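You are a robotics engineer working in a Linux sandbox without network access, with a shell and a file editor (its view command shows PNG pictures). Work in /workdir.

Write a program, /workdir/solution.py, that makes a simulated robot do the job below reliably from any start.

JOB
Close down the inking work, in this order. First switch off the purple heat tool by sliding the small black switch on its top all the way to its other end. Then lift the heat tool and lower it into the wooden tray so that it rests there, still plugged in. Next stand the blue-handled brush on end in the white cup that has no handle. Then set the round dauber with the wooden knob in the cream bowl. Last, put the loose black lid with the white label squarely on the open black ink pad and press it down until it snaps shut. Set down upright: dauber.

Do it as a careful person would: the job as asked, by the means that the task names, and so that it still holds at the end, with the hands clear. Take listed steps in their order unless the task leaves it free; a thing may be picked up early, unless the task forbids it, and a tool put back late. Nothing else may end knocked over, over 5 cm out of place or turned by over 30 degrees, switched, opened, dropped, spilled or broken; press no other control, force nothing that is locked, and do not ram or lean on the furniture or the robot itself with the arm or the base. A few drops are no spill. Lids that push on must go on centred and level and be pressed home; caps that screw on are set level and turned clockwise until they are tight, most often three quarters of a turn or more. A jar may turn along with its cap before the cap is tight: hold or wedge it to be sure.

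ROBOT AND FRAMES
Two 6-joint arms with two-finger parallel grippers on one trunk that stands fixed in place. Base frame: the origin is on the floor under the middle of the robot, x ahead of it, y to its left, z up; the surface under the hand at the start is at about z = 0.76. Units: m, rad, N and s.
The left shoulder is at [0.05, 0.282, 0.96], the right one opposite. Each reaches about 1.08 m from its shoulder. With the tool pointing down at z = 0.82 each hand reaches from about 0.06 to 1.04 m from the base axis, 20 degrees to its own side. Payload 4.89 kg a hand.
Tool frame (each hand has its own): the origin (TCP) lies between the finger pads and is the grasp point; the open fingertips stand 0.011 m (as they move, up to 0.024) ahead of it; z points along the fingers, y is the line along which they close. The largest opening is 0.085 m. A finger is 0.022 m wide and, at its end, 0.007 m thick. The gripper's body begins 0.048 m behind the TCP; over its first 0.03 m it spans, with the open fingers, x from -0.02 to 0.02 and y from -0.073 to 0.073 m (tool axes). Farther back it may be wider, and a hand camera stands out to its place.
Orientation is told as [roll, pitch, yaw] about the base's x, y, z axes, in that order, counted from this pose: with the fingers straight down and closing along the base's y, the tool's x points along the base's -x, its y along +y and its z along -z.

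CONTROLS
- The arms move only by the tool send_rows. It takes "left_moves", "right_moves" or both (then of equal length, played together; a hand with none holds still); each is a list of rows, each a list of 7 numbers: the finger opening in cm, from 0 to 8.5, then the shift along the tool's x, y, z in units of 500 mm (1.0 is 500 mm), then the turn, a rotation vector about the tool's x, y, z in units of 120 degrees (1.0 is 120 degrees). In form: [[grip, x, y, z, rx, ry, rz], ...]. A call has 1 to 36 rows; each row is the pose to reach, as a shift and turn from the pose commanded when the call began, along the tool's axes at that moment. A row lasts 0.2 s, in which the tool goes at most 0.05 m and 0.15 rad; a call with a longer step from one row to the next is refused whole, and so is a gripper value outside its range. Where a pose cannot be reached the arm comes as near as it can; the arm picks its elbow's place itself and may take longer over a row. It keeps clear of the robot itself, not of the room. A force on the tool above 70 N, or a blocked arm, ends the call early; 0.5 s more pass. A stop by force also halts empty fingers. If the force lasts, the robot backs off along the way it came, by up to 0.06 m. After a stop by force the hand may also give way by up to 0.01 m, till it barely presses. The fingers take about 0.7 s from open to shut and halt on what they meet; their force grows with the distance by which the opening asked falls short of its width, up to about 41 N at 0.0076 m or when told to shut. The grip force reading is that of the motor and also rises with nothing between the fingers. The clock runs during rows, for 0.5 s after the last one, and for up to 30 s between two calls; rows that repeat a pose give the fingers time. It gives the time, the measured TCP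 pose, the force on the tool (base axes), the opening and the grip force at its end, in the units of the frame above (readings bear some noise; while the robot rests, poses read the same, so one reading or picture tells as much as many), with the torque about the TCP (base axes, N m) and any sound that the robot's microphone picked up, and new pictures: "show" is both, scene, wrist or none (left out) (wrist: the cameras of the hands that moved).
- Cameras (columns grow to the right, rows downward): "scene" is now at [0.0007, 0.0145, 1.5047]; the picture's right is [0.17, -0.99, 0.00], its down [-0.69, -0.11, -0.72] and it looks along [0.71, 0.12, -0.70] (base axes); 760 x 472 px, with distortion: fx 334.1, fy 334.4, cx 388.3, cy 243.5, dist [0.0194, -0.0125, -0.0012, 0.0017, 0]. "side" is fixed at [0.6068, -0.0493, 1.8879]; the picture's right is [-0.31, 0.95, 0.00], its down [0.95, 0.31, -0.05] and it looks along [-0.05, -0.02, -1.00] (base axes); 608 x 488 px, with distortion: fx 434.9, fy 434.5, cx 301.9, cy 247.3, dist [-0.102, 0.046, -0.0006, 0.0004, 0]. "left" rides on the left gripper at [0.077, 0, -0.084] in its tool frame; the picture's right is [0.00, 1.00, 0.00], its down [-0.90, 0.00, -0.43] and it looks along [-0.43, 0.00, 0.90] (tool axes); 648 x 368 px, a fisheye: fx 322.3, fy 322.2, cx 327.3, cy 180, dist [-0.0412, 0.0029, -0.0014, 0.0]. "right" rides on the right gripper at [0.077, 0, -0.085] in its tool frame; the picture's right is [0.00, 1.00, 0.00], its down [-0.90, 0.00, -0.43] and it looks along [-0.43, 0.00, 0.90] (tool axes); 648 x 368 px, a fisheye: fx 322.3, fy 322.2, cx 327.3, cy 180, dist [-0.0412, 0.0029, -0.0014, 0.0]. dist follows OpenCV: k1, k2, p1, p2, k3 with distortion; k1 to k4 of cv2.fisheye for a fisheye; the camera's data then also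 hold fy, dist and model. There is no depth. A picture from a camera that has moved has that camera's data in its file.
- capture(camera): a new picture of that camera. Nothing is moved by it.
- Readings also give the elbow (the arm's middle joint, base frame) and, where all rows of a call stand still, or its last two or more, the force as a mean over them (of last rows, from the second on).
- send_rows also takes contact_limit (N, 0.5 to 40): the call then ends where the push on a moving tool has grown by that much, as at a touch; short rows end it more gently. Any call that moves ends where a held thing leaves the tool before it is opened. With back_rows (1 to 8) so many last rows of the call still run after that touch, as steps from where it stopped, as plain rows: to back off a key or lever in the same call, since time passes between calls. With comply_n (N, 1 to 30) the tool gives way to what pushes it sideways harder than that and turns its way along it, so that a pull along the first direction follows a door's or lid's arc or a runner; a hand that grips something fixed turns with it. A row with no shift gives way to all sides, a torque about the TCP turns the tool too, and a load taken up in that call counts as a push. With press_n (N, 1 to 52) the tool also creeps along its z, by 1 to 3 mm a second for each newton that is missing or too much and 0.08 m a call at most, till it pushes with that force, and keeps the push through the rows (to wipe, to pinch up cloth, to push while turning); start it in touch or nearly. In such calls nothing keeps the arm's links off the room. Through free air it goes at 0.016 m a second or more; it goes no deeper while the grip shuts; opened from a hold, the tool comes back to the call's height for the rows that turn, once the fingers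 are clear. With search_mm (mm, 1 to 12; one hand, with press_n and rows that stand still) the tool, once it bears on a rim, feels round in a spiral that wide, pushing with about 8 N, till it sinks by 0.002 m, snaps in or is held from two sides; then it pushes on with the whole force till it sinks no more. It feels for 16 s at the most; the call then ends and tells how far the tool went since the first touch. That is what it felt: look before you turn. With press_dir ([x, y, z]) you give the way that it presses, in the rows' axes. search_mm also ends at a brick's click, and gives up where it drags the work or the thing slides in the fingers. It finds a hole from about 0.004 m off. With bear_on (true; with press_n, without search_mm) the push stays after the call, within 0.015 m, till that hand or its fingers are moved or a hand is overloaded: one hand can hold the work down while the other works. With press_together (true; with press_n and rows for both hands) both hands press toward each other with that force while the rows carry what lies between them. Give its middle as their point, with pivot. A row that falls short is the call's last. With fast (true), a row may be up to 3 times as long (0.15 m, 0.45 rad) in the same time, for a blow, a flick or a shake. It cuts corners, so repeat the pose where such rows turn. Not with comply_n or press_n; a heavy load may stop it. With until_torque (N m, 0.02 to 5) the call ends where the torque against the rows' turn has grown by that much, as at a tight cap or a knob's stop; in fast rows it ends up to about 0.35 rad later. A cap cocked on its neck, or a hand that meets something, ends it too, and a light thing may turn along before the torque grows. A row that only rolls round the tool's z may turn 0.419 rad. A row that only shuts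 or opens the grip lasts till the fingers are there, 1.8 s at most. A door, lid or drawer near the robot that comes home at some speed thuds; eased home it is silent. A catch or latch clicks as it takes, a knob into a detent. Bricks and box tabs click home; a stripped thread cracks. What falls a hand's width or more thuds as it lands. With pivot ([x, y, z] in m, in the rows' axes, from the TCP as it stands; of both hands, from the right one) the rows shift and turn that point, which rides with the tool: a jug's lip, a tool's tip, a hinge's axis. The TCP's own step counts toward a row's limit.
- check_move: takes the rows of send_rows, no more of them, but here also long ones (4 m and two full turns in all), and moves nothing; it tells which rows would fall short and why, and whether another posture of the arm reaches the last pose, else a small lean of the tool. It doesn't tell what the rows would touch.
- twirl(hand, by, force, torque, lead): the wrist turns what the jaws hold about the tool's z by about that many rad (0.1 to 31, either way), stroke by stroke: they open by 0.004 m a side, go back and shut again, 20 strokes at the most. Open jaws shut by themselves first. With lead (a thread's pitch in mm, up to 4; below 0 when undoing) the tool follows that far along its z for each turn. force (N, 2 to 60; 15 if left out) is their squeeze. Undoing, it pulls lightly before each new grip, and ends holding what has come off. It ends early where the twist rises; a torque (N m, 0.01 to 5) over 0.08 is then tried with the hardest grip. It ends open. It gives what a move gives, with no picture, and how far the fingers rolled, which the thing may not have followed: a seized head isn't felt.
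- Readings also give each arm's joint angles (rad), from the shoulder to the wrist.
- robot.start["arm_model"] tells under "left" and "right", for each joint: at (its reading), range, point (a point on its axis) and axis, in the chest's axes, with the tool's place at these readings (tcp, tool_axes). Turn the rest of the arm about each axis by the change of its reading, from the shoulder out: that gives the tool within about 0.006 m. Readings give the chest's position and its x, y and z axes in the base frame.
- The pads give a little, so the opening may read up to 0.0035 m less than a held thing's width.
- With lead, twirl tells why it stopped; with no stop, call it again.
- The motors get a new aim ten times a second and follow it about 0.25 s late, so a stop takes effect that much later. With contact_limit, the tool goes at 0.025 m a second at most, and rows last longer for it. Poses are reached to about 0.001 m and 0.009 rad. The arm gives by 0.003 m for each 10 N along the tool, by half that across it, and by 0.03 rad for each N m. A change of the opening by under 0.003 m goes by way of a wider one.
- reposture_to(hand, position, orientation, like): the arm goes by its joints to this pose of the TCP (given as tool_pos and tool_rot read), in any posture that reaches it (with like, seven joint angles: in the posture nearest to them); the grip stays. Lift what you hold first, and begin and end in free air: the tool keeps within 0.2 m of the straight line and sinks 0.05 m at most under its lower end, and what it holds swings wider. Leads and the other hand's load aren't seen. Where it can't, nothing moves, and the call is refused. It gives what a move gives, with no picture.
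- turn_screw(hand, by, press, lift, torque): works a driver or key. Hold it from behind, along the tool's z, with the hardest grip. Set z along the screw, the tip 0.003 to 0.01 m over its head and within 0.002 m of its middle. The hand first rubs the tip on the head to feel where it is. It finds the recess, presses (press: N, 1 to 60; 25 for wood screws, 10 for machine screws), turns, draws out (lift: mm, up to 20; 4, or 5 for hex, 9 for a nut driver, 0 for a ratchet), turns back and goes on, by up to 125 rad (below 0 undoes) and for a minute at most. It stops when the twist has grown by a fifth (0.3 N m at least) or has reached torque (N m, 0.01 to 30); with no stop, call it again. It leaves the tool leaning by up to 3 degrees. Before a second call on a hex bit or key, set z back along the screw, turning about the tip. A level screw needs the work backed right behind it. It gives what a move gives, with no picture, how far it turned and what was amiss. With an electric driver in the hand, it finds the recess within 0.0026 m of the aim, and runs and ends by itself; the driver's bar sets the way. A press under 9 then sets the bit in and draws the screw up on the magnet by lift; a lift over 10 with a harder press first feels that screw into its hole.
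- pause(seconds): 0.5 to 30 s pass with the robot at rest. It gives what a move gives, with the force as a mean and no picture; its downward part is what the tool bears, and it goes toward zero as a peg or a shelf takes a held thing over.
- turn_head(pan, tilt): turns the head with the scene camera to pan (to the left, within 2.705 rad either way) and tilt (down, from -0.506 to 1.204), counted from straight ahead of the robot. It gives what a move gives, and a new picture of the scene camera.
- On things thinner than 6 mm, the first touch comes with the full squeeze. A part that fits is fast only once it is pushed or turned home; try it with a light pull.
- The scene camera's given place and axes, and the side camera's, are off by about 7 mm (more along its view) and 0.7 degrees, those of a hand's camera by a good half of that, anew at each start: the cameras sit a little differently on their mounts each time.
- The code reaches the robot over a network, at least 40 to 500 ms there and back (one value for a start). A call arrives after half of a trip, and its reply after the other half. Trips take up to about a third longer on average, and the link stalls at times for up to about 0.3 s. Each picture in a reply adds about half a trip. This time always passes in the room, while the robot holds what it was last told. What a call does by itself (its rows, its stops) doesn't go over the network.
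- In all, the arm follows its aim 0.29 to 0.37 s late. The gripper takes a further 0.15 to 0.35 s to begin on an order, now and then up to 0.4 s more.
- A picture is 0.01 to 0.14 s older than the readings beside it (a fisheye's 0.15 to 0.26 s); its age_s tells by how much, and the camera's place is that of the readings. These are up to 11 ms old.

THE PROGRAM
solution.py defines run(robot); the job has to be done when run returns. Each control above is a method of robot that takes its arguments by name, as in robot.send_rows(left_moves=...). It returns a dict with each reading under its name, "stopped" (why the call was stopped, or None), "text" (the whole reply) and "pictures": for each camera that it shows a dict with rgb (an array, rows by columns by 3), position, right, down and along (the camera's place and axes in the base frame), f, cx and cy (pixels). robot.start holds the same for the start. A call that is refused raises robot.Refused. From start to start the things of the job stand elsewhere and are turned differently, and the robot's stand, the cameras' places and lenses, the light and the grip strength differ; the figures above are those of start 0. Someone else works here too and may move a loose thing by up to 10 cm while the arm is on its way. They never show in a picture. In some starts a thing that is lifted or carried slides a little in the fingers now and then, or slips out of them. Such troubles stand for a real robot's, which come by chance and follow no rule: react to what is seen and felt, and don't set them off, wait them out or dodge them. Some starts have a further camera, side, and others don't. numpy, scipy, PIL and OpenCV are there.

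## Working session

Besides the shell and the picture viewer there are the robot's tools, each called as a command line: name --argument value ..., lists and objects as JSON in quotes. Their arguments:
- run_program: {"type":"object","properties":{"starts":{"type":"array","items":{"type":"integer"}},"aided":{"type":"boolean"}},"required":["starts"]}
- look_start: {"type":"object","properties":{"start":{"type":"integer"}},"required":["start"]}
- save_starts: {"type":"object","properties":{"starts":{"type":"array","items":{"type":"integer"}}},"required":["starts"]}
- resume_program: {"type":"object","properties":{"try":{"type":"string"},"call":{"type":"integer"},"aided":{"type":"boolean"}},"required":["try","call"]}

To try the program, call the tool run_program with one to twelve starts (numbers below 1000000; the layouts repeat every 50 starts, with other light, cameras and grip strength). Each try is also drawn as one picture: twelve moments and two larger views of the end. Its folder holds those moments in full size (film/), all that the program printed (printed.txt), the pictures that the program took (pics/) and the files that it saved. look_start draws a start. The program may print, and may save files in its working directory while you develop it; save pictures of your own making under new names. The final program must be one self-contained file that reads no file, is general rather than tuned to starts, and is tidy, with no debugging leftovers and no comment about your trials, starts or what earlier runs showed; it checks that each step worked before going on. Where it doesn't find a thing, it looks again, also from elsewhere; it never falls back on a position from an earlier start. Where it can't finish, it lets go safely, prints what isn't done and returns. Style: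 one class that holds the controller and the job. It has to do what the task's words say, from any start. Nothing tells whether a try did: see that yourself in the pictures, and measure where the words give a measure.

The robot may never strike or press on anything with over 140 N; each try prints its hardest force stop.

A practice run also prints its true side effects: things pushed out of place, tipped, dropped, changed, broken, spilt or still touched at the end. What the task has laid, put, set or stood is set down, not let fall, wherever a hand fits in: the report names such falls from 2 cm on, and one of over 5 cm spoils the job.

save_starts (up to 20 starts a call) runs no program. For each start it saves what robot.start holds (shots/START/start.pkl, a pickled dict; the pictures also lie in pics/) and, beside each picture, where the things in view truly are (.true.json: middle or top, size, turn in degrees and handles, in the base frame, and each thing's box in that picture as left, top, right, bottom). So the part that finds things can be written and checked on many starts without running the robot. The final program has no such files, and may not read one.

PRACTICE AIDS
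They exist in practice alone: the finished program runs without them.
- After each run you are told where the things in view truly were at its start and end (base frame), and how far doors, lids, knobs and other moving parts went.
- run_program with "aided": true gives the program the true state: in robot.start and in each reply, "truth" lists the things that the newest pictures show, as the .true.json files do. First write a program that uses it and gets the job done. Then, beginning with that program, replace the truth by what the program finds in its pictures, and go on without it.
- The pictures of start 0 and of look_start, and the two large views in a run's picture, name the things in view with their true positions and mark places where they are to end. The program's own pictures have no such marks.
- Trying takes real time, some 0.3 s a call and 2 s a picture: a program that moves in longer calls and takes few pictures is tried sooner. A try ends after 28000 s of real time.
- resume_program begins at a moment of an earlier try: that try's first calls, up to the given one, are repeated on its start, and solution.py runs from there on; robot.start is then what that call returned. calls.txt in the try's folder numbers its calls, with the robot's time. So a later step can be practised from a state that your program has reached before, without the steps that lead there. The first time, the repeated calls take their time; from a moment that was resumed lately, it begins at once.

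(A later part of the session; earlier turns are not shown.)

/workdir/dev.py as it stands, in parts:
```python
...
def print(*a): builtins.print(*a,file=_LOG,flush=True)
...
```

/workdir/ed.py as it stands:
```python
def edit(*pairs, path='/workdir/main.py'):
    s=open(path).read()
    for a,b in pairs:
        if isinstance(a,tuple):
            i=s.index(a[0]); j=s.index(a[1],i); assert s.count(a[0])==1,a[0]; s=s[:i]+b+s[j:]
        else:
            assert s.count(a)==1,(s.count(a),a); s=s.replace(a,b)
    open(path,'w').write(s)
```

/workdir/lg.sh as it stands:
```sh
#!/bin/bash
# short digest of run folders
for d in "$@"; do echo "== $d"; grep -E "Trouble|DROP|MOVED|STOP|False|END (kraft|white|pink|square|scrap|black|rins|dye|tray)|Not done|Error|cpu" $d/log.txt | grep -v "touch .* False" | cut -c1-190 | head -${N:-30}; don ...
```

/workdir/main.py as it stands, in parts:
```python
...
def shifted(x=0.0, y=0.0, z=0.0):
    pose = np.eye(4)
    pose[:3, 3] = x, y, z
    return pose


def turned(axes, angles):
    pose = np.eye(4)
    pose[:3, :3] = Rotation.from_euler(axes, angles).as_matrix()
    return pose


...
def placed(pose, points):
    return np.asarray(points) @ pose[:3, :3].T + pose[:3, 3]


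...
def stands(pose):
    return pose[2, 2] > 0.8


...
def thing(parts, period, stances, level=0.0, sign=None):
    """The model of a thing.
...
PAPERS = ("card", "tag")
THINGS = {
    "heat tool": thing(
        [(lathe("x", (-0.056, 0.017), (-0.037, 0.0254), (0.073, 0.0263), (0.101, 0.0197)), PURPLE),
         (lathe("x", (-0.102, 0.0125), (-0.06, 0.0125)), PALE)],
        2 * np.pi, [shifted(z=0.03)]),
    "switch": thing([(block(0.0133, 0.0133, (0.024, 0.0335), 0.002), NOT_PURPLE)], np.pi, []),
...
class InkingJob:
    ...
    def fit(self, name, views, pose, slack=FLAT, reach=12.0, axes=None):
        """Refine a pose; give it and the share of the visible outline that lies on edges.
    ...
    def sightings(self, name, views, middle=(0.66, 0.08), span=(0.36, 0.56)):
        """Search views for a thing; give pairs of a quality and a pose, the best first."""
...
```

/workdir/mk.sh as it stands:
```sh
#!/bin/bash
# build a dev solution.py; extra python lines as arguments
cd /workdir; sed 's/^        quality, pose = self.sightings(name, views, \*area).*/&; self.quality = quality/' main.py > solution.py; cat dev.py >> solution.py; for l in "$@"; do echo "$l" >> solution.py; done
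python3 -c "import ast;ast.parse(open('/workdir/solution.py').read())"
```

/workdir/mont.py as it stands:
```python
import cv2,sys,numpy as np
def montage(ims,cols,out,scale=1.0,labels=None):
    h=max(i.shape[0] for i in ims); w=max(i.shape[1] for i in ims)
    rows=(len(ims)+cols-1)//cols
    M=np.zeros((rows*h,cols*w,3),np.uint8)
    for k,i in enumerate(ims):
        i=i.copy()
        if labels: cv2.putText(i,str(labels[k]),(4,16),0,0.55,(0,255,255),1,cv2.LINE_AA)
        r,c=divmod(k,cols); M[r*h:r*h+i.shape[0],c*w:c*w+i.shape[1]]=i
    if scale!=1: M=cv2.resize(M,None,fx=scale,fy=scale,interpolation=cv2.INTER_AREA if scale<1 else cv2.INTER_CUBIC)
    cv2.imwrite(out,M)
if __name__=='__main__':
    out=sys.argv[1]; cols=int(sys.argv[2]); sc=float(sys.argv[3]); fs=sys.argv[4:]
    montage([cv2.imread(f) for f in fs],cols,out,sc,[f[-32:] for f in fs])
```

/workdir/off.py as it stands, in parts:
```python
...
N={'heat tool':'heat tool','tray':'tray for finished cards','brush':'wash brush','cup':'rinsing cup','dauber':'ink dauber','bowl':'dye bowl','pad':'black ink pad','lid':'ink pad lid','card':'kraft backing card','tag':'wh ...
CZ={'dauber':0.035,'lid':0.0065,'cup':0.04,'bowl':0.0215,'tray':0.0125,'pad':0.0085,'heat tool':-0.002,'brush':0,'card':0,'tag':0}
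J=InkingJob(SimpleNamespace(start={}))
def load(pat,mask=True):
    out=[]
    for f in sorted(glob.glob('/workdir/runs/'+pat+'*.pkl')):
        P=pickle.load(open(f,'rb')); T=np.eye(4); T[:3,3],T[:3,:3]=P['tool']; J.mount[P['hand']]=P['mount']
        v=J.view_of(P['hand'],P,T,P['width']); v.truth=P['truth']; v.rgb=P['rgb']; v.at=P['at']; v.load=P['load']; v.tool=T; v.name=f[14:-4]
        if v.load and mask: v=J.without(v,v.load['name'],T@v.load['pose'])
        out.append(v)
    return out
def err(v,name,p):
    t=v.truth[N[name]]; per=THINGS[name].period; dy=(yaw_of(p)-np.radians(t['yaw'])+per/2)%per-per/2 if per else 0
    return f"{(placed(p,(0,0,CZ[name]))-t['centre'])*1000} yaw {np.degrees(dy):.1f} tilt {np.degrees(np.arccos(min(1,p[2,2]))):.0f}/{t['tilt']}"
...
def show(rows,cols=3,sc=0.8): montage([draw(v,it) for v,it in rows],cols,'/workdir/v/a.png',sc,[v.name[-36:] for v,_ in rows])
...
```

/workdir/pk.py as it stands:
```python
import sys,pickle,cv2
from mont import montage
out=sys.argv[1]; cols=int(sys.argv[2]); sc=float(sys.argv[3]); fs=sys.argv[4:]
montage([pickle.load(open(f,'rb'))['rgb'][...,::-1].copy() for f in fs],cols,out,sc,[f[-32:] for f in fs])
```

```bash
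cd /workdir && cat > treg.py <<'EOF'
import os; os.environ['OMP_NUM_THREADS']='1'; os.environ['OPENBLAS_NUM_THREADS']='1'
from off import *
from multiprocessing import Pool
cv2.setNumThreads(1)
def one(d):
    fs=sorted(glob.glob(f'/workdir/runs/{d}/[01][0-9]_prepare*.pkl'))[:12]
    later=[pickle.load(open(f,'rb')) for f in sorted(glob.glob(f'/workdir/runs/{d}/*.pkl'))[11:]]
    vs=load(d+'/[01][0-9]_prepare')[:12]
    for hand,part in (('left',vs[:6]),('right',vs[6:])):
        m=[P['mount'] for P in later if P['hand']==hand]
        if not m: return d,None
        for v in part: v.camera=v.given@m[-1]
    truth={}
    for v in vs: truth.update(v.truth)
    out={}
    for name in ("heat tool","tray","brush","cup","bowl","dauber","lid"):
        if N[name] not in truth: continue
        c=np.array(truth[N[name]]['centre']); S=J.sightings(name,vs)
        ok=[norm(placed(p,(0,0,CZ[name]))[:2]-c[:2])<0.012 for q,p in S]
        out[name]=(max([q for (q,p),o in zip(S,ok) if o]+[0]),max([q for (q,p),o in zip(S,ok) if not o]+[0]))
    return d,out
if __name__=='__main__':
    seen={}
    for f in sorted(glob.glob('/workdir/runs/*/11_prepare*.pkl')):
        d=f.split('/')[-2]; seen[d.split('start')[1]]=d
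    R={}
    with Pool(2) as p:
        for d,out in p.imap(one,list(seen.values())):
            if out:
                for n,v in out.items():
                    R.setdefault(n,[]).append(v)
                    if v[0]-v[1]<0.15 or v[0]<0.62 or v[1]>0.55: print(d,n,round(v[0],2),round(v[1],2),flush=True)
    for n,v in R.items():
        v=np.array(v); print(n,len(v),'true min %.2f med %.2f'%(v[:,0].min(),np.median(v[:,0])),'false max %.2f med %.2f'%(v[:,1].max(),np.median(v[:,1])))
EOF
timeout 560 python3 treg.py
```

```text
012_start6 brush 0.92 0.61
012_start13 brush 0.92 0.56
012_start14 brush 0.97 0.59
012_start14 dauber 0.84 0.59
012_start15 tray 0.94 0.61
012_start15 brush 0.99 0.61
025_start56 brush 0.94 0.65
018_start16 brush 0.8 0.66
018_start17 brush 0.89 0.59
018_start19 brush 0.96 0.69
018_start21 brush 0.86 0.65
018_start22 brush 1.0 0.68
018_start23 brush 0.86 0.7
018_start24 brush 0.97 0.77
018_start26 brush 0.93 0.68
018_start27 brush 0.82 0.59
018_start7 brush 0.95 0.68
020_start50 brush 0.96 0.64
022_start53 brush 0.94 0.7
019_start54 brush 0.91 0.59
021_start62 brush 0.81 0.56
021_start63 brush 0.94 0.56
021_start57 brush 0.96 0.64
021_start66 brush 0.9 0.68
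021_start71 brush 0.85 0.64
021_start71 dauber 0.82 0.61
023_start51 brush 0.98 0.59
023_start52 brush 0.92 0.56
023_start55 brush 0.86 0.67
023_start64 brush 0.97 0.58
023_start65 brush 0.95 0.6
024_start70 brush 0.91 0.59
024_start73 brush 0.86 0.67
024_start75 brush 0.83 0.63
024_start75 dauber 0.67 0.55
025_start79 brush 0.85 0.62
025_start58 brush 0.91 0.59
027_start67 brush 0.85 0.6
026_start72 brush 0.99 0.68
027_start74 brush 0.94 0.73
027_start76 brush 0.95 0.7
heat tool 39 true min 0.67 med 0.81 false max 0.51 med 0.00
tray 39 true min 0.82 med 0.93 false max 0.61 med 0.00
brush 39 true min 0.80 med 0.92 false max 0.77 med 0.63
cup 39 true min 0.82 med 0.93 false max 0.52 med 0.43
bowl 39 true min 0.86 med 0.95 false max 0.50 med 0.35
dauber 39 true min 0.67 med 0.86 false max 0.61 med 0.42
lid 39 true min 0.74 med 0.87 false max 0.51 med 0.32
```

```bash
cd /workdir && cat > t1.py <<'EOF'
from off import *
for d,name in (('018_start24','brush'),('027_start74','brush'),('018_start16','brush'),('024_start75','dauber'),('021_start71','dauber'),('012_start15','tray')):
    later=[pickle.load(open(f,'rb')) for f in sorted(glob.glob(f'/workdir/runs/{d}/*.pkl'))[11:]]
    vs=load(d+'/[01][0-9]_prepare')[:12]
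    for hand,part in (('left',vs[:6]),('right',vs[6:])):
        m=[P['mount'] for P in later if P['hand']==hand]
        for v in part: v.camera=v.given@m[-1]
    truth={}
    for v in vs: truth.update(v.truth)
    vs[0].truth=truth
    for q,p in J.sightings(name,vs)[:4]:
        near=min(truth.values(),key=lambda t:norm(np.array(t['centre'][:2])-p[:2,3]))
        print(d,name,round(q,2),err(vs[0],name,p),(p[:3,3]*1000).round(),near['name'])
EOF
timeout 300 python3 t1.py
```

```text
018_start24 brush 0.97 [ 0.6 -0.8  0. ] yaw 0.4 tilt 0/1 [414. 256. 765.] wash brush
018_start24 brush 0.97 [ 0.6 -0.8  0. ] yaw 0.3 tilt 0/1 [414. 256. 765.] wash brush
018_start24 brush 0.77 [-10.7 -23.    0. ] yaw 0.7 tilt 0/1 [402. 234. 765.] wash brush
027_start74 brush 0.94 [ 1.2 -1.   0. ] yaw 0.6 tilt 0/1 [414. 256. 765.] wash brush
027_start74 brush 0.94 [ 1.2 -0.9  0. ] yaw 0.5 tilt 0/1 [414. 256. 765.] wash brush
027_start74 brush 0.73 [-10.3 -23.9   0. ] yaw 1.0 tilt 0/1 [403. 233. 765.] wash brush
018_start16 brush 0.8 [0.8 0.1 0. ] yaw 0.9 tilt 0/1 [436.  45. 765.] wash brush
018_start16 brush 0.79 [0.8 0.  0. ] yaw 0.9 tilt 0/1 [436.  45. 765.] wash brush
018_start16 brush 0.66 [  5.2 -24.8   0. ] yaw 1.5 tilt 0/1 [440.  20. 765.] wash brush
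024_start75 dauber 0.67 [-0.5 -0.9  0. ] yaw 0.0 tilt 0/0 [810. 190. 779.] ink dauber
024_start75 dauber 0.67 [-0.4 -1.1 -5.4] yaw 0.0 tilt 1/0 [810. 190. 774.] ink dauber
024_start75 dauber 0.55 [200.6 260.3 -37.8] yaw 0.0 tilt 95/0 [989. 479. 779.] craft mat
024_start75 dauber 0.34 [ 153.  -419.   -37.8] yaw 0.0 tilt 95/0 [ 935. -207.  779.] paste pot lid
021_start71 dauber 0.82 [-0.7 -0.8  0.7] yaw 0.0 tilt 1/0 [809. 141. 780.] ink dauber
021_start71 dauber 0.8 [-0.6 -0.7  0. ] yaw 0.0 tilt 0/0 [809. 140. 779.] ink dauber
021_start71 dauber 0.61 [157.4 511.  -37.8] yaw 0.0 tilt 95/0 [986. 681. 779.] craft mat
021_start71 dauber 0.43 [  84.9 -340.3  -37.8] yaw 0.0 tilt 95/0 [ 930. -201.  779.] wooden stamp
012_start15 tray 0.94 [-0.1 -0.6  0.5] yaw -0.3 tilt 0/0 [ 580. -231.  760.] tray for finished cards
012_start15 tray 0.94 [-0.1 -0.6  0.5] yaw -0.3 tilt 0/0 [ 580. -231.  760.] tray for finished cards
012_start15 tray 0.61 [ -0.3 -21.1   0.5] yaw -0.5 tilt 0/0 [ 580. -251.  760.] tray for finished cards
```

```bash
cd /workdir && python3 - <<'EOF'
from ed import edit
edit(('''                found.append((support * min(score / 0.22, 1), pose))''','''                found.append((support * min(score / 0.22, 1) * (1 if stands(stance) else 0.9), pose))'''))
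EOF
./mk.sh "SKIP=('stand_brush','set_dauber','close_pad')" "DROP={'heat tool':(0.15,0.9,0)}"
```

```text
(no output)
```

run_program --starts '[100,103,104,109]' --aided true

```text
start 100: the program ran to its end; ended at 316 s after 169 calls; force stops 0; side effects: none; picture: runs/028_start100/film.png
truly, at the start (base frame, m): heat tool switch middle [0.791, -0.259, 0.82], slid to 0.012 (shut 0.0, open 0.012); heat tool middle [0.79, -0.258, 0.788], turned -27.0 degrees; tray for finished cards middle [0.563, -0.105, 0.772], turned -90.0 degrees; wash brush middle [0.419, 0.015, 0.765], turned 71.0 degrees; rinsing cup middle [0.606, 0.071, 0.8], turned -78.0 degrees; ink dauber middle [0.81, 0.241, 0.814], turned -90.0 degrees; dye bowl middle [0.48, 0.185, 0.782], turned -96.0 degrees; black ink pad middle [0.81, 0.241, 0.771], turned -74.0 degrees; square acrylic block middle [0.702, 0.228, 0.77], turned -77.0 degrees; long lettering stamp middle [0.702, 0.228, 0.764], turned 103.0 degrees; pink ledger card middle [0.766, 0.433, 0.763], turned -82.0 degrees; white tag middle [0.69, -0.21, 0.76], turned -96.0 degrees; scrap paper sheet middle [0.806, 0.472, 0.763]; kraft backing card middle [0.685, -0.35, 0.76], turned -86.0 degrees; heat tool cord middle [0.665, -0.392, 0.766]; small monogram stamp middle [0.878, 0.201, 0.764], turned -106.0 degrees
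truly, at the end (base frame, m): heat tool switch middle [0.558, -0.108, 0.828], slid to 0.0 (shut 0.0, open 0.012); heat tool middle [0.559, -0.095, 0.796], turned -92.0 degrees; tray for finished cards middle [0.558, -0.104, 0.772], turned -92.0 degrees; wash brush middle [0.419, 0.015, 0.765], turned 71.0 degrees; rinsing cup middle [0.606, 0.071, 0.8], turned -78.0 degrees; ink dauber middle [0.81, 0.241, 0.814], turned -90.0 degrees; dye bowl middle [0.48, 0.185, 0.782], turned -96.0 degrees; black ink pad middle [0.81, 0.241, 0.771], turned -74.0 degrees; heat tool cord middle [0.536, -0.396, 0.767]
truly, parts that move: heat tool switch slides from 0 (shut) to 12 (open) mm: 12 at the start, -0 to 12 on the way, 0 at the end

start 103: the program ran to its end; ended at 351 s after 186 calls; force stops 0; side effects: none; picture: runs/028_start103/film.png
truly, at the start (base frame, m): heat tool switch middle [0.89, -0.286, 0.82], slid to 0.012 (shut 0.0, open 0.012); heat tool middle [0.89, -0.285, 0.788], turned -64.0 degrees; tray for finished cards middle [0.621, -0.082, 0.772], turned -112.0 degrees; wash brush middle [0.489, 0.015, 0.765], turned 94.0 degrees; rinsing cup middle [0.797, 0.063, 0.8], turned -97.0 degrees; ink dauber middle [0.86, 0.191, 0.814], turned -90.0 degrees; dye bowl middle [0.63, 0.465, 0.782], turned -172.0 degrees; black ink pad middle [0.86, 0.191, 0.771], turned -74.0 degrees; square acrylic block middle [0.752, 0.178, 0.77], turned -77.0 degrees
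truly, at the end (base frame, m): heat tool switch middle [0.62, -0.084, 0.828], slid to 0.0 (shut 0.0, open 0.012); heat tool middle [0.624, -0.072, 0.796], turned -111.0 degrees; tray for finished cards middle [0.621, -0.081, 0.772], turned -112.0 degrees; wash brush middle [0.489, 0.015, 0.765], turned 94.0 degrees; rinsing cup middle [0.797, 0.063, 0.8], turned -97.0 degrees; ink dauber middle [0.86, 0.191, 0.814], turned -90.0 degrees; dye bowl middle [0.63, 0.465, 0.782], turned -172.0 degrees; black ink pad middle [0.86, 0.191, 0.771], turned -74.0 degrees; heat tool cord middle [0.524, -0.4, 0.747]
truly, parts that move: heat tool switch slides from 0 (shut) to 12 (open) mm: 12 at the start, -0 to 12 on the way, 0 at the end

start 104: the program ran to its end; ended at 373 s after 169 calls; force stops 0; side effects: none; picture: runs/028_start104/film.png
truly, at the start (base frame, m): heat tool switch middle [0.844, -0.248, 0.82], slid to 0.012 (shut 0.0, open 0.012); heat tool middle [0.844, -0.248, 0.788], turned -53.0 degrees; tray for finished cards middle [0.641, -0.104, 0.772], turned 83.0 degrees; wash brush middle [0.504, 0.117, 0.765], turned -25.0 degrees; rinsing cup middle [0.488, -0.02, 0.8], turned 157.0 degrees; ink dauber middle [0.86, 0.241, 0.814], turned -90.0 degrees; dye bowl middle [0.561, 0.453, 0.782], turned -161.0 degrees; black ink pad middle [0.86, 0.241, 0.771], turned -74.0 degrees; heat tool cord middle [0.684, -0.395, 0.765]; kraft backing card middle [0.735, -0.35, 0.76], turned -86.0 degrees; white tag middle [0.74, -0.21, 0.76], turned -96.0 degrees; pink ledger card middle [0.816, 0.433, 0.763], turned -82.0 degrees; square acrylic block middle [0.752, 0.228, 0.77], turned -77.0 degrees; long lettering stamp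 middle [0.752, 0.228, 0.764], turned 103.0 degrees; scrap paper sheet middle [0.856, 0.472, 0.763]; heat tool plug middle [0.895, -0.423, 0.835], turned 180.0 degrees
truly, at the end (base frame, m): heat tool switch middle [0.642, -0.107, 0.828], slid to 0.0 (shut 0.0, open 0.012); heat tool middle [0.644, -0.095, 0.796], turned -97.0 degrees; tray for finished cards middle [0.641, -0.104, 0.772], turned 83.0 degrees; wash brush middle [0.504, 0.117, 0.765], turned -25.0 degrees; rinsing cup middle [0.488, -0.02, 0.8], turned 157.0 degrees; ink dauber middle [0.86, 0.241, 0.814], turned -90.0 degrees; dye bowl middle [0.561, 0.453, 0.782], turned -161.0 degrees; black ink pad middle [0.86, 0.241, 0.771], turned -74.0 degrees; heat tool cord middle [0.574, -0.392, 0.765]
truly, parts that move: heat tool switch slides from 0 (shut) to 12 (open) mm: 12 at the start, -0 to 12 on the way, 0 at the end

start 109: the program ran to its end; ended at 1909 s after 957 calls; force stops 0; side effects: heat tool tipped; heat tool was dropped, not set down; heat tool was let fall 14 cm into its place; picture: runs/028_start109/film.png
truly, at the start (base frame, m): heat tool switch middle [0.815, -0.288, 0.82], slid to 0.012 (shut 0.0, open 0.012); heat tool middle [0.815, -0.287, 0.788], turned -104.0 degrees; tray for finished cards middle [0.568, -0.228, 0.772], turned 128.0 degrees; wash brush middle [0.556, 0.129, 0.765], turned 172.0 degrees; rinsing cup middle [0.481, 0.03, 0.8], turned 109.0 degrees; ink dauber middle [0.86, 0.141, 0.814], turned -90.0 degrees; dye bowl middle [0.504, 0.335, 0.782], turned 123.0 degrees; black ink pad middle [0.86, 0.141, 0.771], turned -74.0 degrees; white tag middle [0.74, -0.31, 0.76], turned -96.0 degrees; kraft backing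 card middle [0.735, -0.45, 0.76], turned -86.0 degrees; heat tool cord middle [0.642, -0.498, 0.765]; heat tool plug middle [0.895, -0.523, 0.835], turned 180.0 degrees; square acrylic block middle [0.752, 0.128, 0.77], turned -77.0 degrees; ink pad lid middle [0.77, -0.09, 0.766], turned -90.0 degrees; long lettering stamp middle [0.752, 0.128, 0.764], turned 103.0 degrees; wooden stamp middle [0.95, -0.195, 0.772], turned -10.0 degrees
truly, at the end (base frame, m): heat tool switch middle [0.86, -0.285, 0.786], slid to 0.0 (shut 0.0, open 0.012); heat tool middle [0.835, -0.26, 0.785], turned -113.0 degrees; tray for finished cards middle [0.568, -0.228, 0.772], turned 128.0 degrees; wash brush middle [0.556, 0.129, 0.765], turned 172.0 degrees; rinsing cup middle [0.481, 0.03, 0.8], turned 109.0 degrees; ink dauber middle [0.86, 0.141, 0.814], turned -90.0 degrees; dye bowl middle [0.504, 0.335, 0.782], turned 123.0 degrees; black ink pad middle [0.86, 0.141, 0.771], turned -74.0 degrees; heat tool cord middle [0.64, -0.49, 0.767]
truly, parts that move: heat tool switch slides from 0 (shut) to 12 (open) mm: 12 at the start, -0 to 12 on the way, 0 at the end
```

```bash
cd /workdir && N=24 ./lg.sh runs/028_start*
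```

```text
== runs/028_start100
   DROP heat tool 0.48 [ 731.4 -218.6  927.2]
   MOVED tray for finished cards [0.563, -0.105, 0.772] -90.0 -> [0.558, -0.105, 0.772] -92.0 0
Trouble: injected drop.
   27 c102 lift_tool-survey track heat tool False 0.21 err [-52.9 -18.7   0. ] 15.8 tilt 0
Trouble: the heat tool was not seen at its place.
END tray for finished cards moved 5 turned 2 [0.558, -0.104, 0.772] 0 
cpu 23 t 315.7 pics 46
== runs/028_start103
   DROP heat tool 0.17 [ 895.2 -294.7  886. ]
   MOVED paste pot lid [1.02, -0.235, 0.788] -90.0 -> [1.032, -0.234, 0.788] -93.0 0
   MOVED pot of paper paste [1.02, -0.235, 0.773] -90.0 -> [1.032, -0.234, 0.773] -93.0 0
Trouble: injected drop.
   27 c99 lift_tool-survey track heat tool False 0.13 err [-81.  -64.5  -3. ] 86.2 tilt 3
Trouble: the heat tool was not seen at its place.
   35 c123 lift_tool-approach track heat tool False 0.47 err [ 1.4 -0.1 -3. ] 0.2 tilt 3
Trouble: the heat tool was not seen at its place.
END kraft backing card moved 4 turned 0 [0.737, -0.396, 0.76] 0 
cpu 24 t 351.3 pics 54
== runs/028_start104
   DROP heat tool 0.41 [ 806.1 -224.8  926.2]
Trouble: injected drop.
   27 c102 lift_tool-survey track heat tool False 0.18 err [-47.   -2.3   0. ] 42.4 tilt 0
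Trouble: the heat tool was not seen at its place.
cpu 22 t 372.4 pics 46
== runs/028_start109
   22 c80 pick-descend track heat tool False 0.39 err [-1.2 -2.6  0. ] -0.3 tilt 0
Trouble: the heat tool was not seen at its place.
   DROP heat tool 0.54 [ 721.4 -272.7  926.7]
   MOVED kraft backing card [0.735, -0.45, 0.76] -86.0 -> [0.742, -0.458, 0.76] -90.0 0
Trouble: injected drop.
   36 c127 lift_tool-survey track heat tool False 0.15 err [-111.1  -12.9    3. ] 107.0 tilt 88
   39 c136 find_near-look_at find heat tool False 0.53 
   46 c158 find_near-look_at find heat tool False 0.46 
   49 c167 find_near-look_at find heat tool False 0.45 
   52 c176 find_near-look_at find heat tool False 0.47 
   59 c199 find_near-look_at find heat tool False 0.46 
   62 c208 find_near-look_at find heat tool False 0.46 
   65 c217 find_near-look_at find heat tool False 0.48 
Trouble: the heat tool is not to be seen.
   72 c240 find_near-look_at find heat tool False 0.47 
   75 c249 find_near-look_at find heat tool False 0.46 
   78 c258 find_near-look_at find heat tool False 0.47 
   85 c281 find_near-look_at find heat tool False 0.47 
   88 c290 find_near-look_at find heat tool False 0.45 
   91 c299 find_near-look_at find heat tool False 0.48 
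Trouble: the heat tool is not to be seen.
   98 c322 find_near-look_at find heat tool False 0.46 
   101 c331 find_near-look_at find heat tool False 0.46 
   104 c340 find_near-look_at find heat tool False 0.47 
```

```bash
cd /workdir && grep -H -B2 -A2 "left the tool" runs/*/log.txt | cut -c6-190 | head -70; python3 pk.py v/a.png 3 0.75 runs/028_start109/{22,37,38,39,44,45}_*.pkl
```

```text
009_start10/log.txt-lean -45.0 0.1592942506495684
009_start10/log.txt-   heard: thud
009_start10/log.txt:  STOP brush_lift 149.9 stopped in row 13 (left hand): the held thing left the tool; the commanded pose is now the measured one [0.5557 0.0187 0.9334] 0.0
009_start10/log.txt-LOST brush {'name': 'wash brush', 'centre': [0.584, -0.026, 0.765], 'size': [0.175, 0.019, 0.011], 'yaw': 56.0, 'tilt': 9, 'foot_top_z': [0.757, 0.773]}
009_start10/log.txt-  held dauber_grip [-0.7 -0.2 -3.4] -90.0 0 0.0339

011_start10/log.txt-   23 c83 pick-descend track heat tool True 0.56 err [ 0.7 -0.1  0. ] -1.1 tilt 0
011_start10/log.txt-   24 c89 stow_tool-pick load heat tool 0.72  err [-0.3 -0.5 -0. ] -0.1 tilt 0 true [0. 0. 0.] est [0. 0. 0.] 0.0
011_start10/log.txt:   STOP stopped in row 10 (right hand): the held thing left the tool; the commanded pose is now the measured one
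011_start10/log.txt-Trouble: the heat tool slipped out of the fingers.
011_start10/log.txt-   25 c93 is_in_tray-look_at track heat tool False 0.0 err [ 14.7 -61.8   0. ] -10.0 tilt 0

011_start10/log.txt-   44 c168 pick-descend track brush True 0.93 err [ 0.4 -1.4  0. ] 0.4 tilt 1
011_start10/log.txt-   45 c174 stand_brush-pick load brush 0.99  err [-0.3 -0.4  0. ] -0.3 tilt 2 true [0. 0. 0.] est [-0.  0.  0.] 0.0
011_start10/log.txt:   STOP stopped in row 12 (left hand): the held thing left the tool; the commanded pose is now the measured one
011_start10/log.txt-Trouble: the brush slipped out of the fingers.
011_start10/log.txt-   47 c183 is_in_cup-look_at track cup True 0.98 err [ 0.5 -0.2  0. ] 0.0 tilt 0

011_start10/log.txt-   54 c207 stand_brush-pick load brush 1.0  err [-0.8  0.2  0. ] -0.1 tilt 10 true [0. 0. 0.] est [0. 0. 0.] 0.0
011_start10/log.txt-Trouble: the brush slipped out of the fingers.
011_start10/log.txt:   STOP stopped in row 1 (left hand): the held thing left the tool; the commanded pose is now the measured one
011_start10/log.txt:Trouble: stopped in row 1 (left hand): the held thing left the tool; the commanded pose is now the measured one.
011_start10/log.txt-   55 c212 stand_brush-approach track brush False 0.03 err [10.1 30.9  0. ] -73.4 tilt 9
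011_start10/log.txt-   57 c218 seek-look_at find brush True 1.0 err [0.5 0.5 0. ] -0.2 tilt 9

011_start6/log.txt-   49 c199 seek-look_at load lid 0.78 SLID err [-0.7  1.   0.5] 0.4 tilt 1 true [-0.3 -0.3  3.5] est [0.1 0.  3.4] 1.0
011_start6/log.txt-   heard: thud
011_start6/log.txt:   STOP stopped in row 5 (left hand): the held thing left the tool; the commanded pose is now the measured one
011_start6/log.txt-Trouble: the lid slipped out of the fingers.
011_start6/log.txt-   50 c203 close_pad-approach track lid False 0.29 err [ 68.8 -43.2 -17.5] 79.6 tilt 3

011_start6/log.txt-   62 c243 seek-look_at load lid 0.92  err [-0.2 -0.5 -1.9] -0.4 tilt 1 true [-0.5  0.5  5.9] est [0.8 0.  5. ] -0.6
011_start6/log.txt-   62 c243 seek-look_at find pad True 0.91 err [ 0.   0.2 -0.5] 0.2 tilt 0
011_start6/log.txt:   STOP stopped in row 20 (left hand): the held thing left the tool; the commanded pose is now the measured one
011_start6/log.txt:Trouble: stopped in row 20 (left hand): the held thing left the tool; the commanded pose is now the measured one.
011_start6/log.txt-Trouble: the lid slipped out of the fingers.
011_start6/log.txt-   63 c248 close_pad-approach track lid False 0.35 err [-16.9 -25.1 -15.5] 57.3 tilt 11

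011_start8/log.txt-   30 c116 pick-descend track brush True 0.94 err [-0.4  1.   0. ] 0.3 tilt 1
011_start8/log.txt-   31 c122 stand_brush-pick load brush 0.98  err [ 0.6 -0.4  0. ] -0.4 tilt 3 true [0. 0. 0.] est [0. 0. 0.] 0.0
011_start8/log.txt:   STOP stopped in row 3 (left hand): the held thing left the tool; the commanded pose is now the measured one
011_start8/log.txt-Trouble: the brush slipped out of the fingers.
011_start8/log.txt-   33 c130 is_in_cup-look_at track cup True 0.94 err [0.8 0.1 0. ] 0.0 tilt 0

011_start8/log.txt-   61 c236 seek-look_at load lid 0.87 SLID err [0.2 0.2 1.2] 0.2 tilt 14 true [0.2 0.1 6.7] est [ 0.4 -0.   6. ] -0.3
011_start8/log.txt-   heard: thud
011_start8/log.txt:   STOP stopped in row 15 (left hand): the held thing left the tool; the commanded pose is now the measured one
011_start8/log.txt-Trouble: the lid slipped out of the fingers.
011_start8/log.txt-   62 c240 close_pad-approach track lid False 0.29 err [  2.7 -36.6 -18.5] -21.4 tilt 3

011_start8/log.txt-Trouble: the pad does not stay in its place.
011_start8/log.txt-   heard: thud
011_start8/log.txt:   STOP stopped in row 4 (left hand): the held thing left the tool; the commanded pose is now the measured one
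011_start8/log.txt-Trouble: the lid slipped out of the fingers.
011_start8/log.txt-   82 c305 close_pad-approach track lid False 0.28 err [ -9.3 -25.9 -19.5] -13.2 tilt 0

012_start10/log.txt-   45 c182 seek-look_at load lid 0.84 err [ 0.5 -0.4 -0.4] -0.4 tilt 14 w 68.8
012_start10/log.txt-   heard: thud
012_start10/log.txt:   STOP stopped in row 14 (left hand): the held thing left the tool; the commanded pose is now the measured one
012_start10/log.txt-Trouble: the lid slipped out of the fingers.
012_start10/log.txt-   46 c186 close_pad-approach track lid False 0.28 err [-94.1 -15.4  -9.5] 43.1 tilt 4

012_start6/log.txt-   22 c79 pick-descend track heat tool True 0.65 err [ 0.9 -1.5  0. ] -0.1 tilt 0
012_start6/log.txt-   23 c82 pick-descend track heat tool True 0.51 err [0.5 0.6 0. ] 1.7 tilt 0
012_start6/log.txt:   STOP stopped in row 10 (right hand): the held thing left the tool; the commanded pose is now the measured one
012_start6/log.txt-Trouble: the heat tool slipped out of the fingers.
012_start6/log.txt-   24 c90 is_in_tray-look_at track heat tool False 0.48 err [ 25.6 -34.6   0. ] -25.1 tilt 0

016_start18/log.txt-   23 c83 pick-descend track heat tool True 0.55 err [1.2 2.4 0. ] 0.5 tilt 0
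016_start18/log.txt-   MOVED wooden stamp [0.9, -0.145, 0.772] -10.0 -> [0.904, -0.149, 0.772] -3.0 0
```

View /workdir/v/a.png

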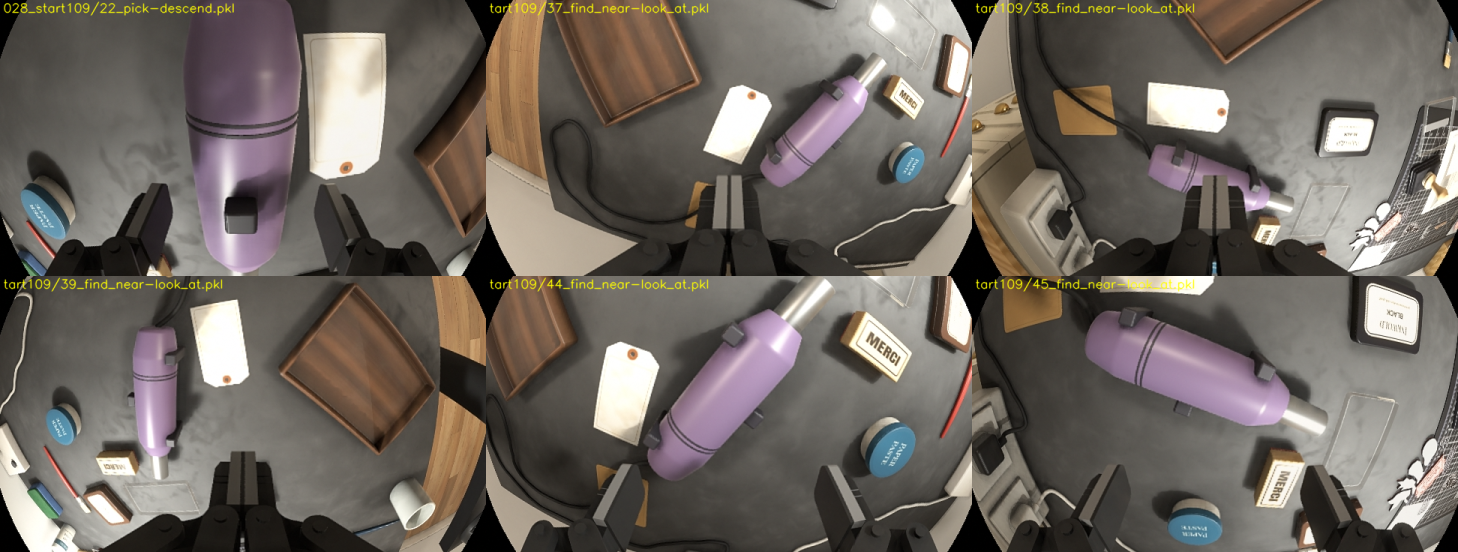

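```bash
cd /workdir && cat > t1.py <<'EOF'
from off import *
rows=[]
for pat in ('028_start109/44_','028_start109/45_','028_start109/37_','028_start109/22_','028_start100/12_','028_start104/13_'):
    v=load(pat,False)[0]; t=v.truth['heat tool']
    z=t['centre'][2]+(0.002 if t['tilt']<20 else 0.001)
    best=max((J.fit('heat tool',[v],shifted(*t['centre'][:2],z)@turned('z',np.radians(t['yaw'])+f)) for f in (0,np.pi)),key=lambda r:r[1])
    print(pat,t['size'],t['tilt'],round(best[1],2),err(v,'heat tool',best[0])); rows.append((v,[('heat tool',best[0])]))
show(rows,2,1.1)
EOF
timeout 200 python3 t1.py
```

```text
028_start109/44_ [0.204, 0.052, 0.056] 88 0.62 [ 2.2  1.8 -1. ] yaw -0.3 tilt 0/88
028_start109/45_ [0.204, 0.052, 0.056] 88 0.54 [ 1.3 -0.2 -1. ] yaw -0.1 tilt 0/88
028_start109/37_ [0.204, 0.052, 0.056] 88 0.63 [ 0.5  2.3 -1. ] yaw 0.2 tilt 0/88
028_start109/22_ [0.204, 0.052, 0.056] 0 0.39 [-1.3 -2.7  0. ] yaw -0.3 tilt 0/0
028_start100/12_ [0.204, 0.052, 0.056] 0 0.74 [-0.2  0.2  0. ] yaw 0.1 tilt 0/0
028_start104/13_ [0.204, 0.052, 0.056] 0 0.91 [-1.1  1.7  0. ] yaw 0.4 tilt 0/0
```

View /workdir/v/a.png

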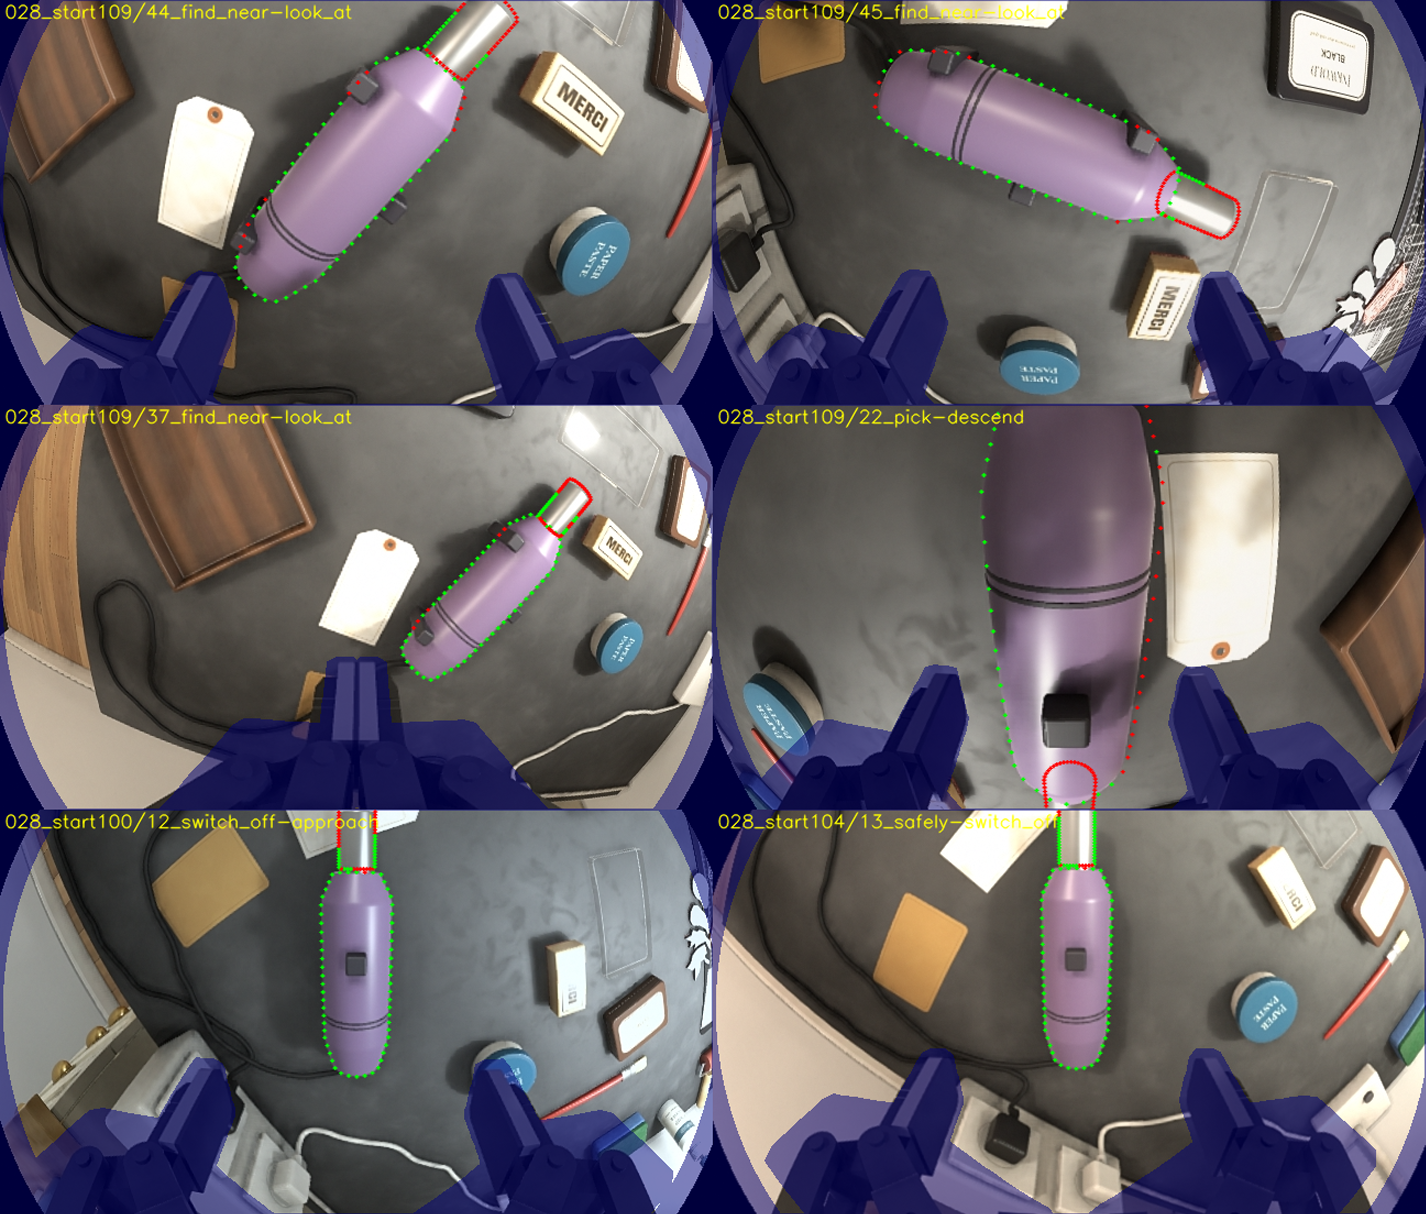

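```bash
cd /workdir && python3 - <<'EOF'
from ed import edit
edit(('''def thing(parts, period, stances, level=0.0, sign=None):''','''def thing(parts, period, stances, level=0.0, sign=None, least=0.55):'''),
('''    outline seen from above.
    """
    return SimpleNamespace(parts=parts, period=period, stances=stances, level=level,
''','''    outline seen from above. least: the quality at which a sighting is believed.
    """
    return SimpleNamespace(parts=parts, period=period, stances=stances, level=level, least=least,
'''),
('''        2 * np.pi, [shifted(z=0.03)]),''','''        2 * np.pi, [shifted(z=0.03)], least=0.4),'''),
('''BEECH)], np.pi, [shifted()]),''','''BEECH)], np.pi, [shifted()], least=0.72),'''),
('''WHITE)], np.pi, [shifted()]),''','''WHITE)], np.pi, [shifted()], least=0.72),'''),
('''quality > (0.72 if name in PAPERS else 0.55)''','''quality > THINGS[name].least'''),
('''(0.044, 0.056))''','''(0.044, 0.064))'''))
EOF
./mk.sh "SKIP=('stand_brush','set_dauber','close_pad')" "DROP={'heat tool':(0.15,0.9,0)}"
```

```text
(no output)
```

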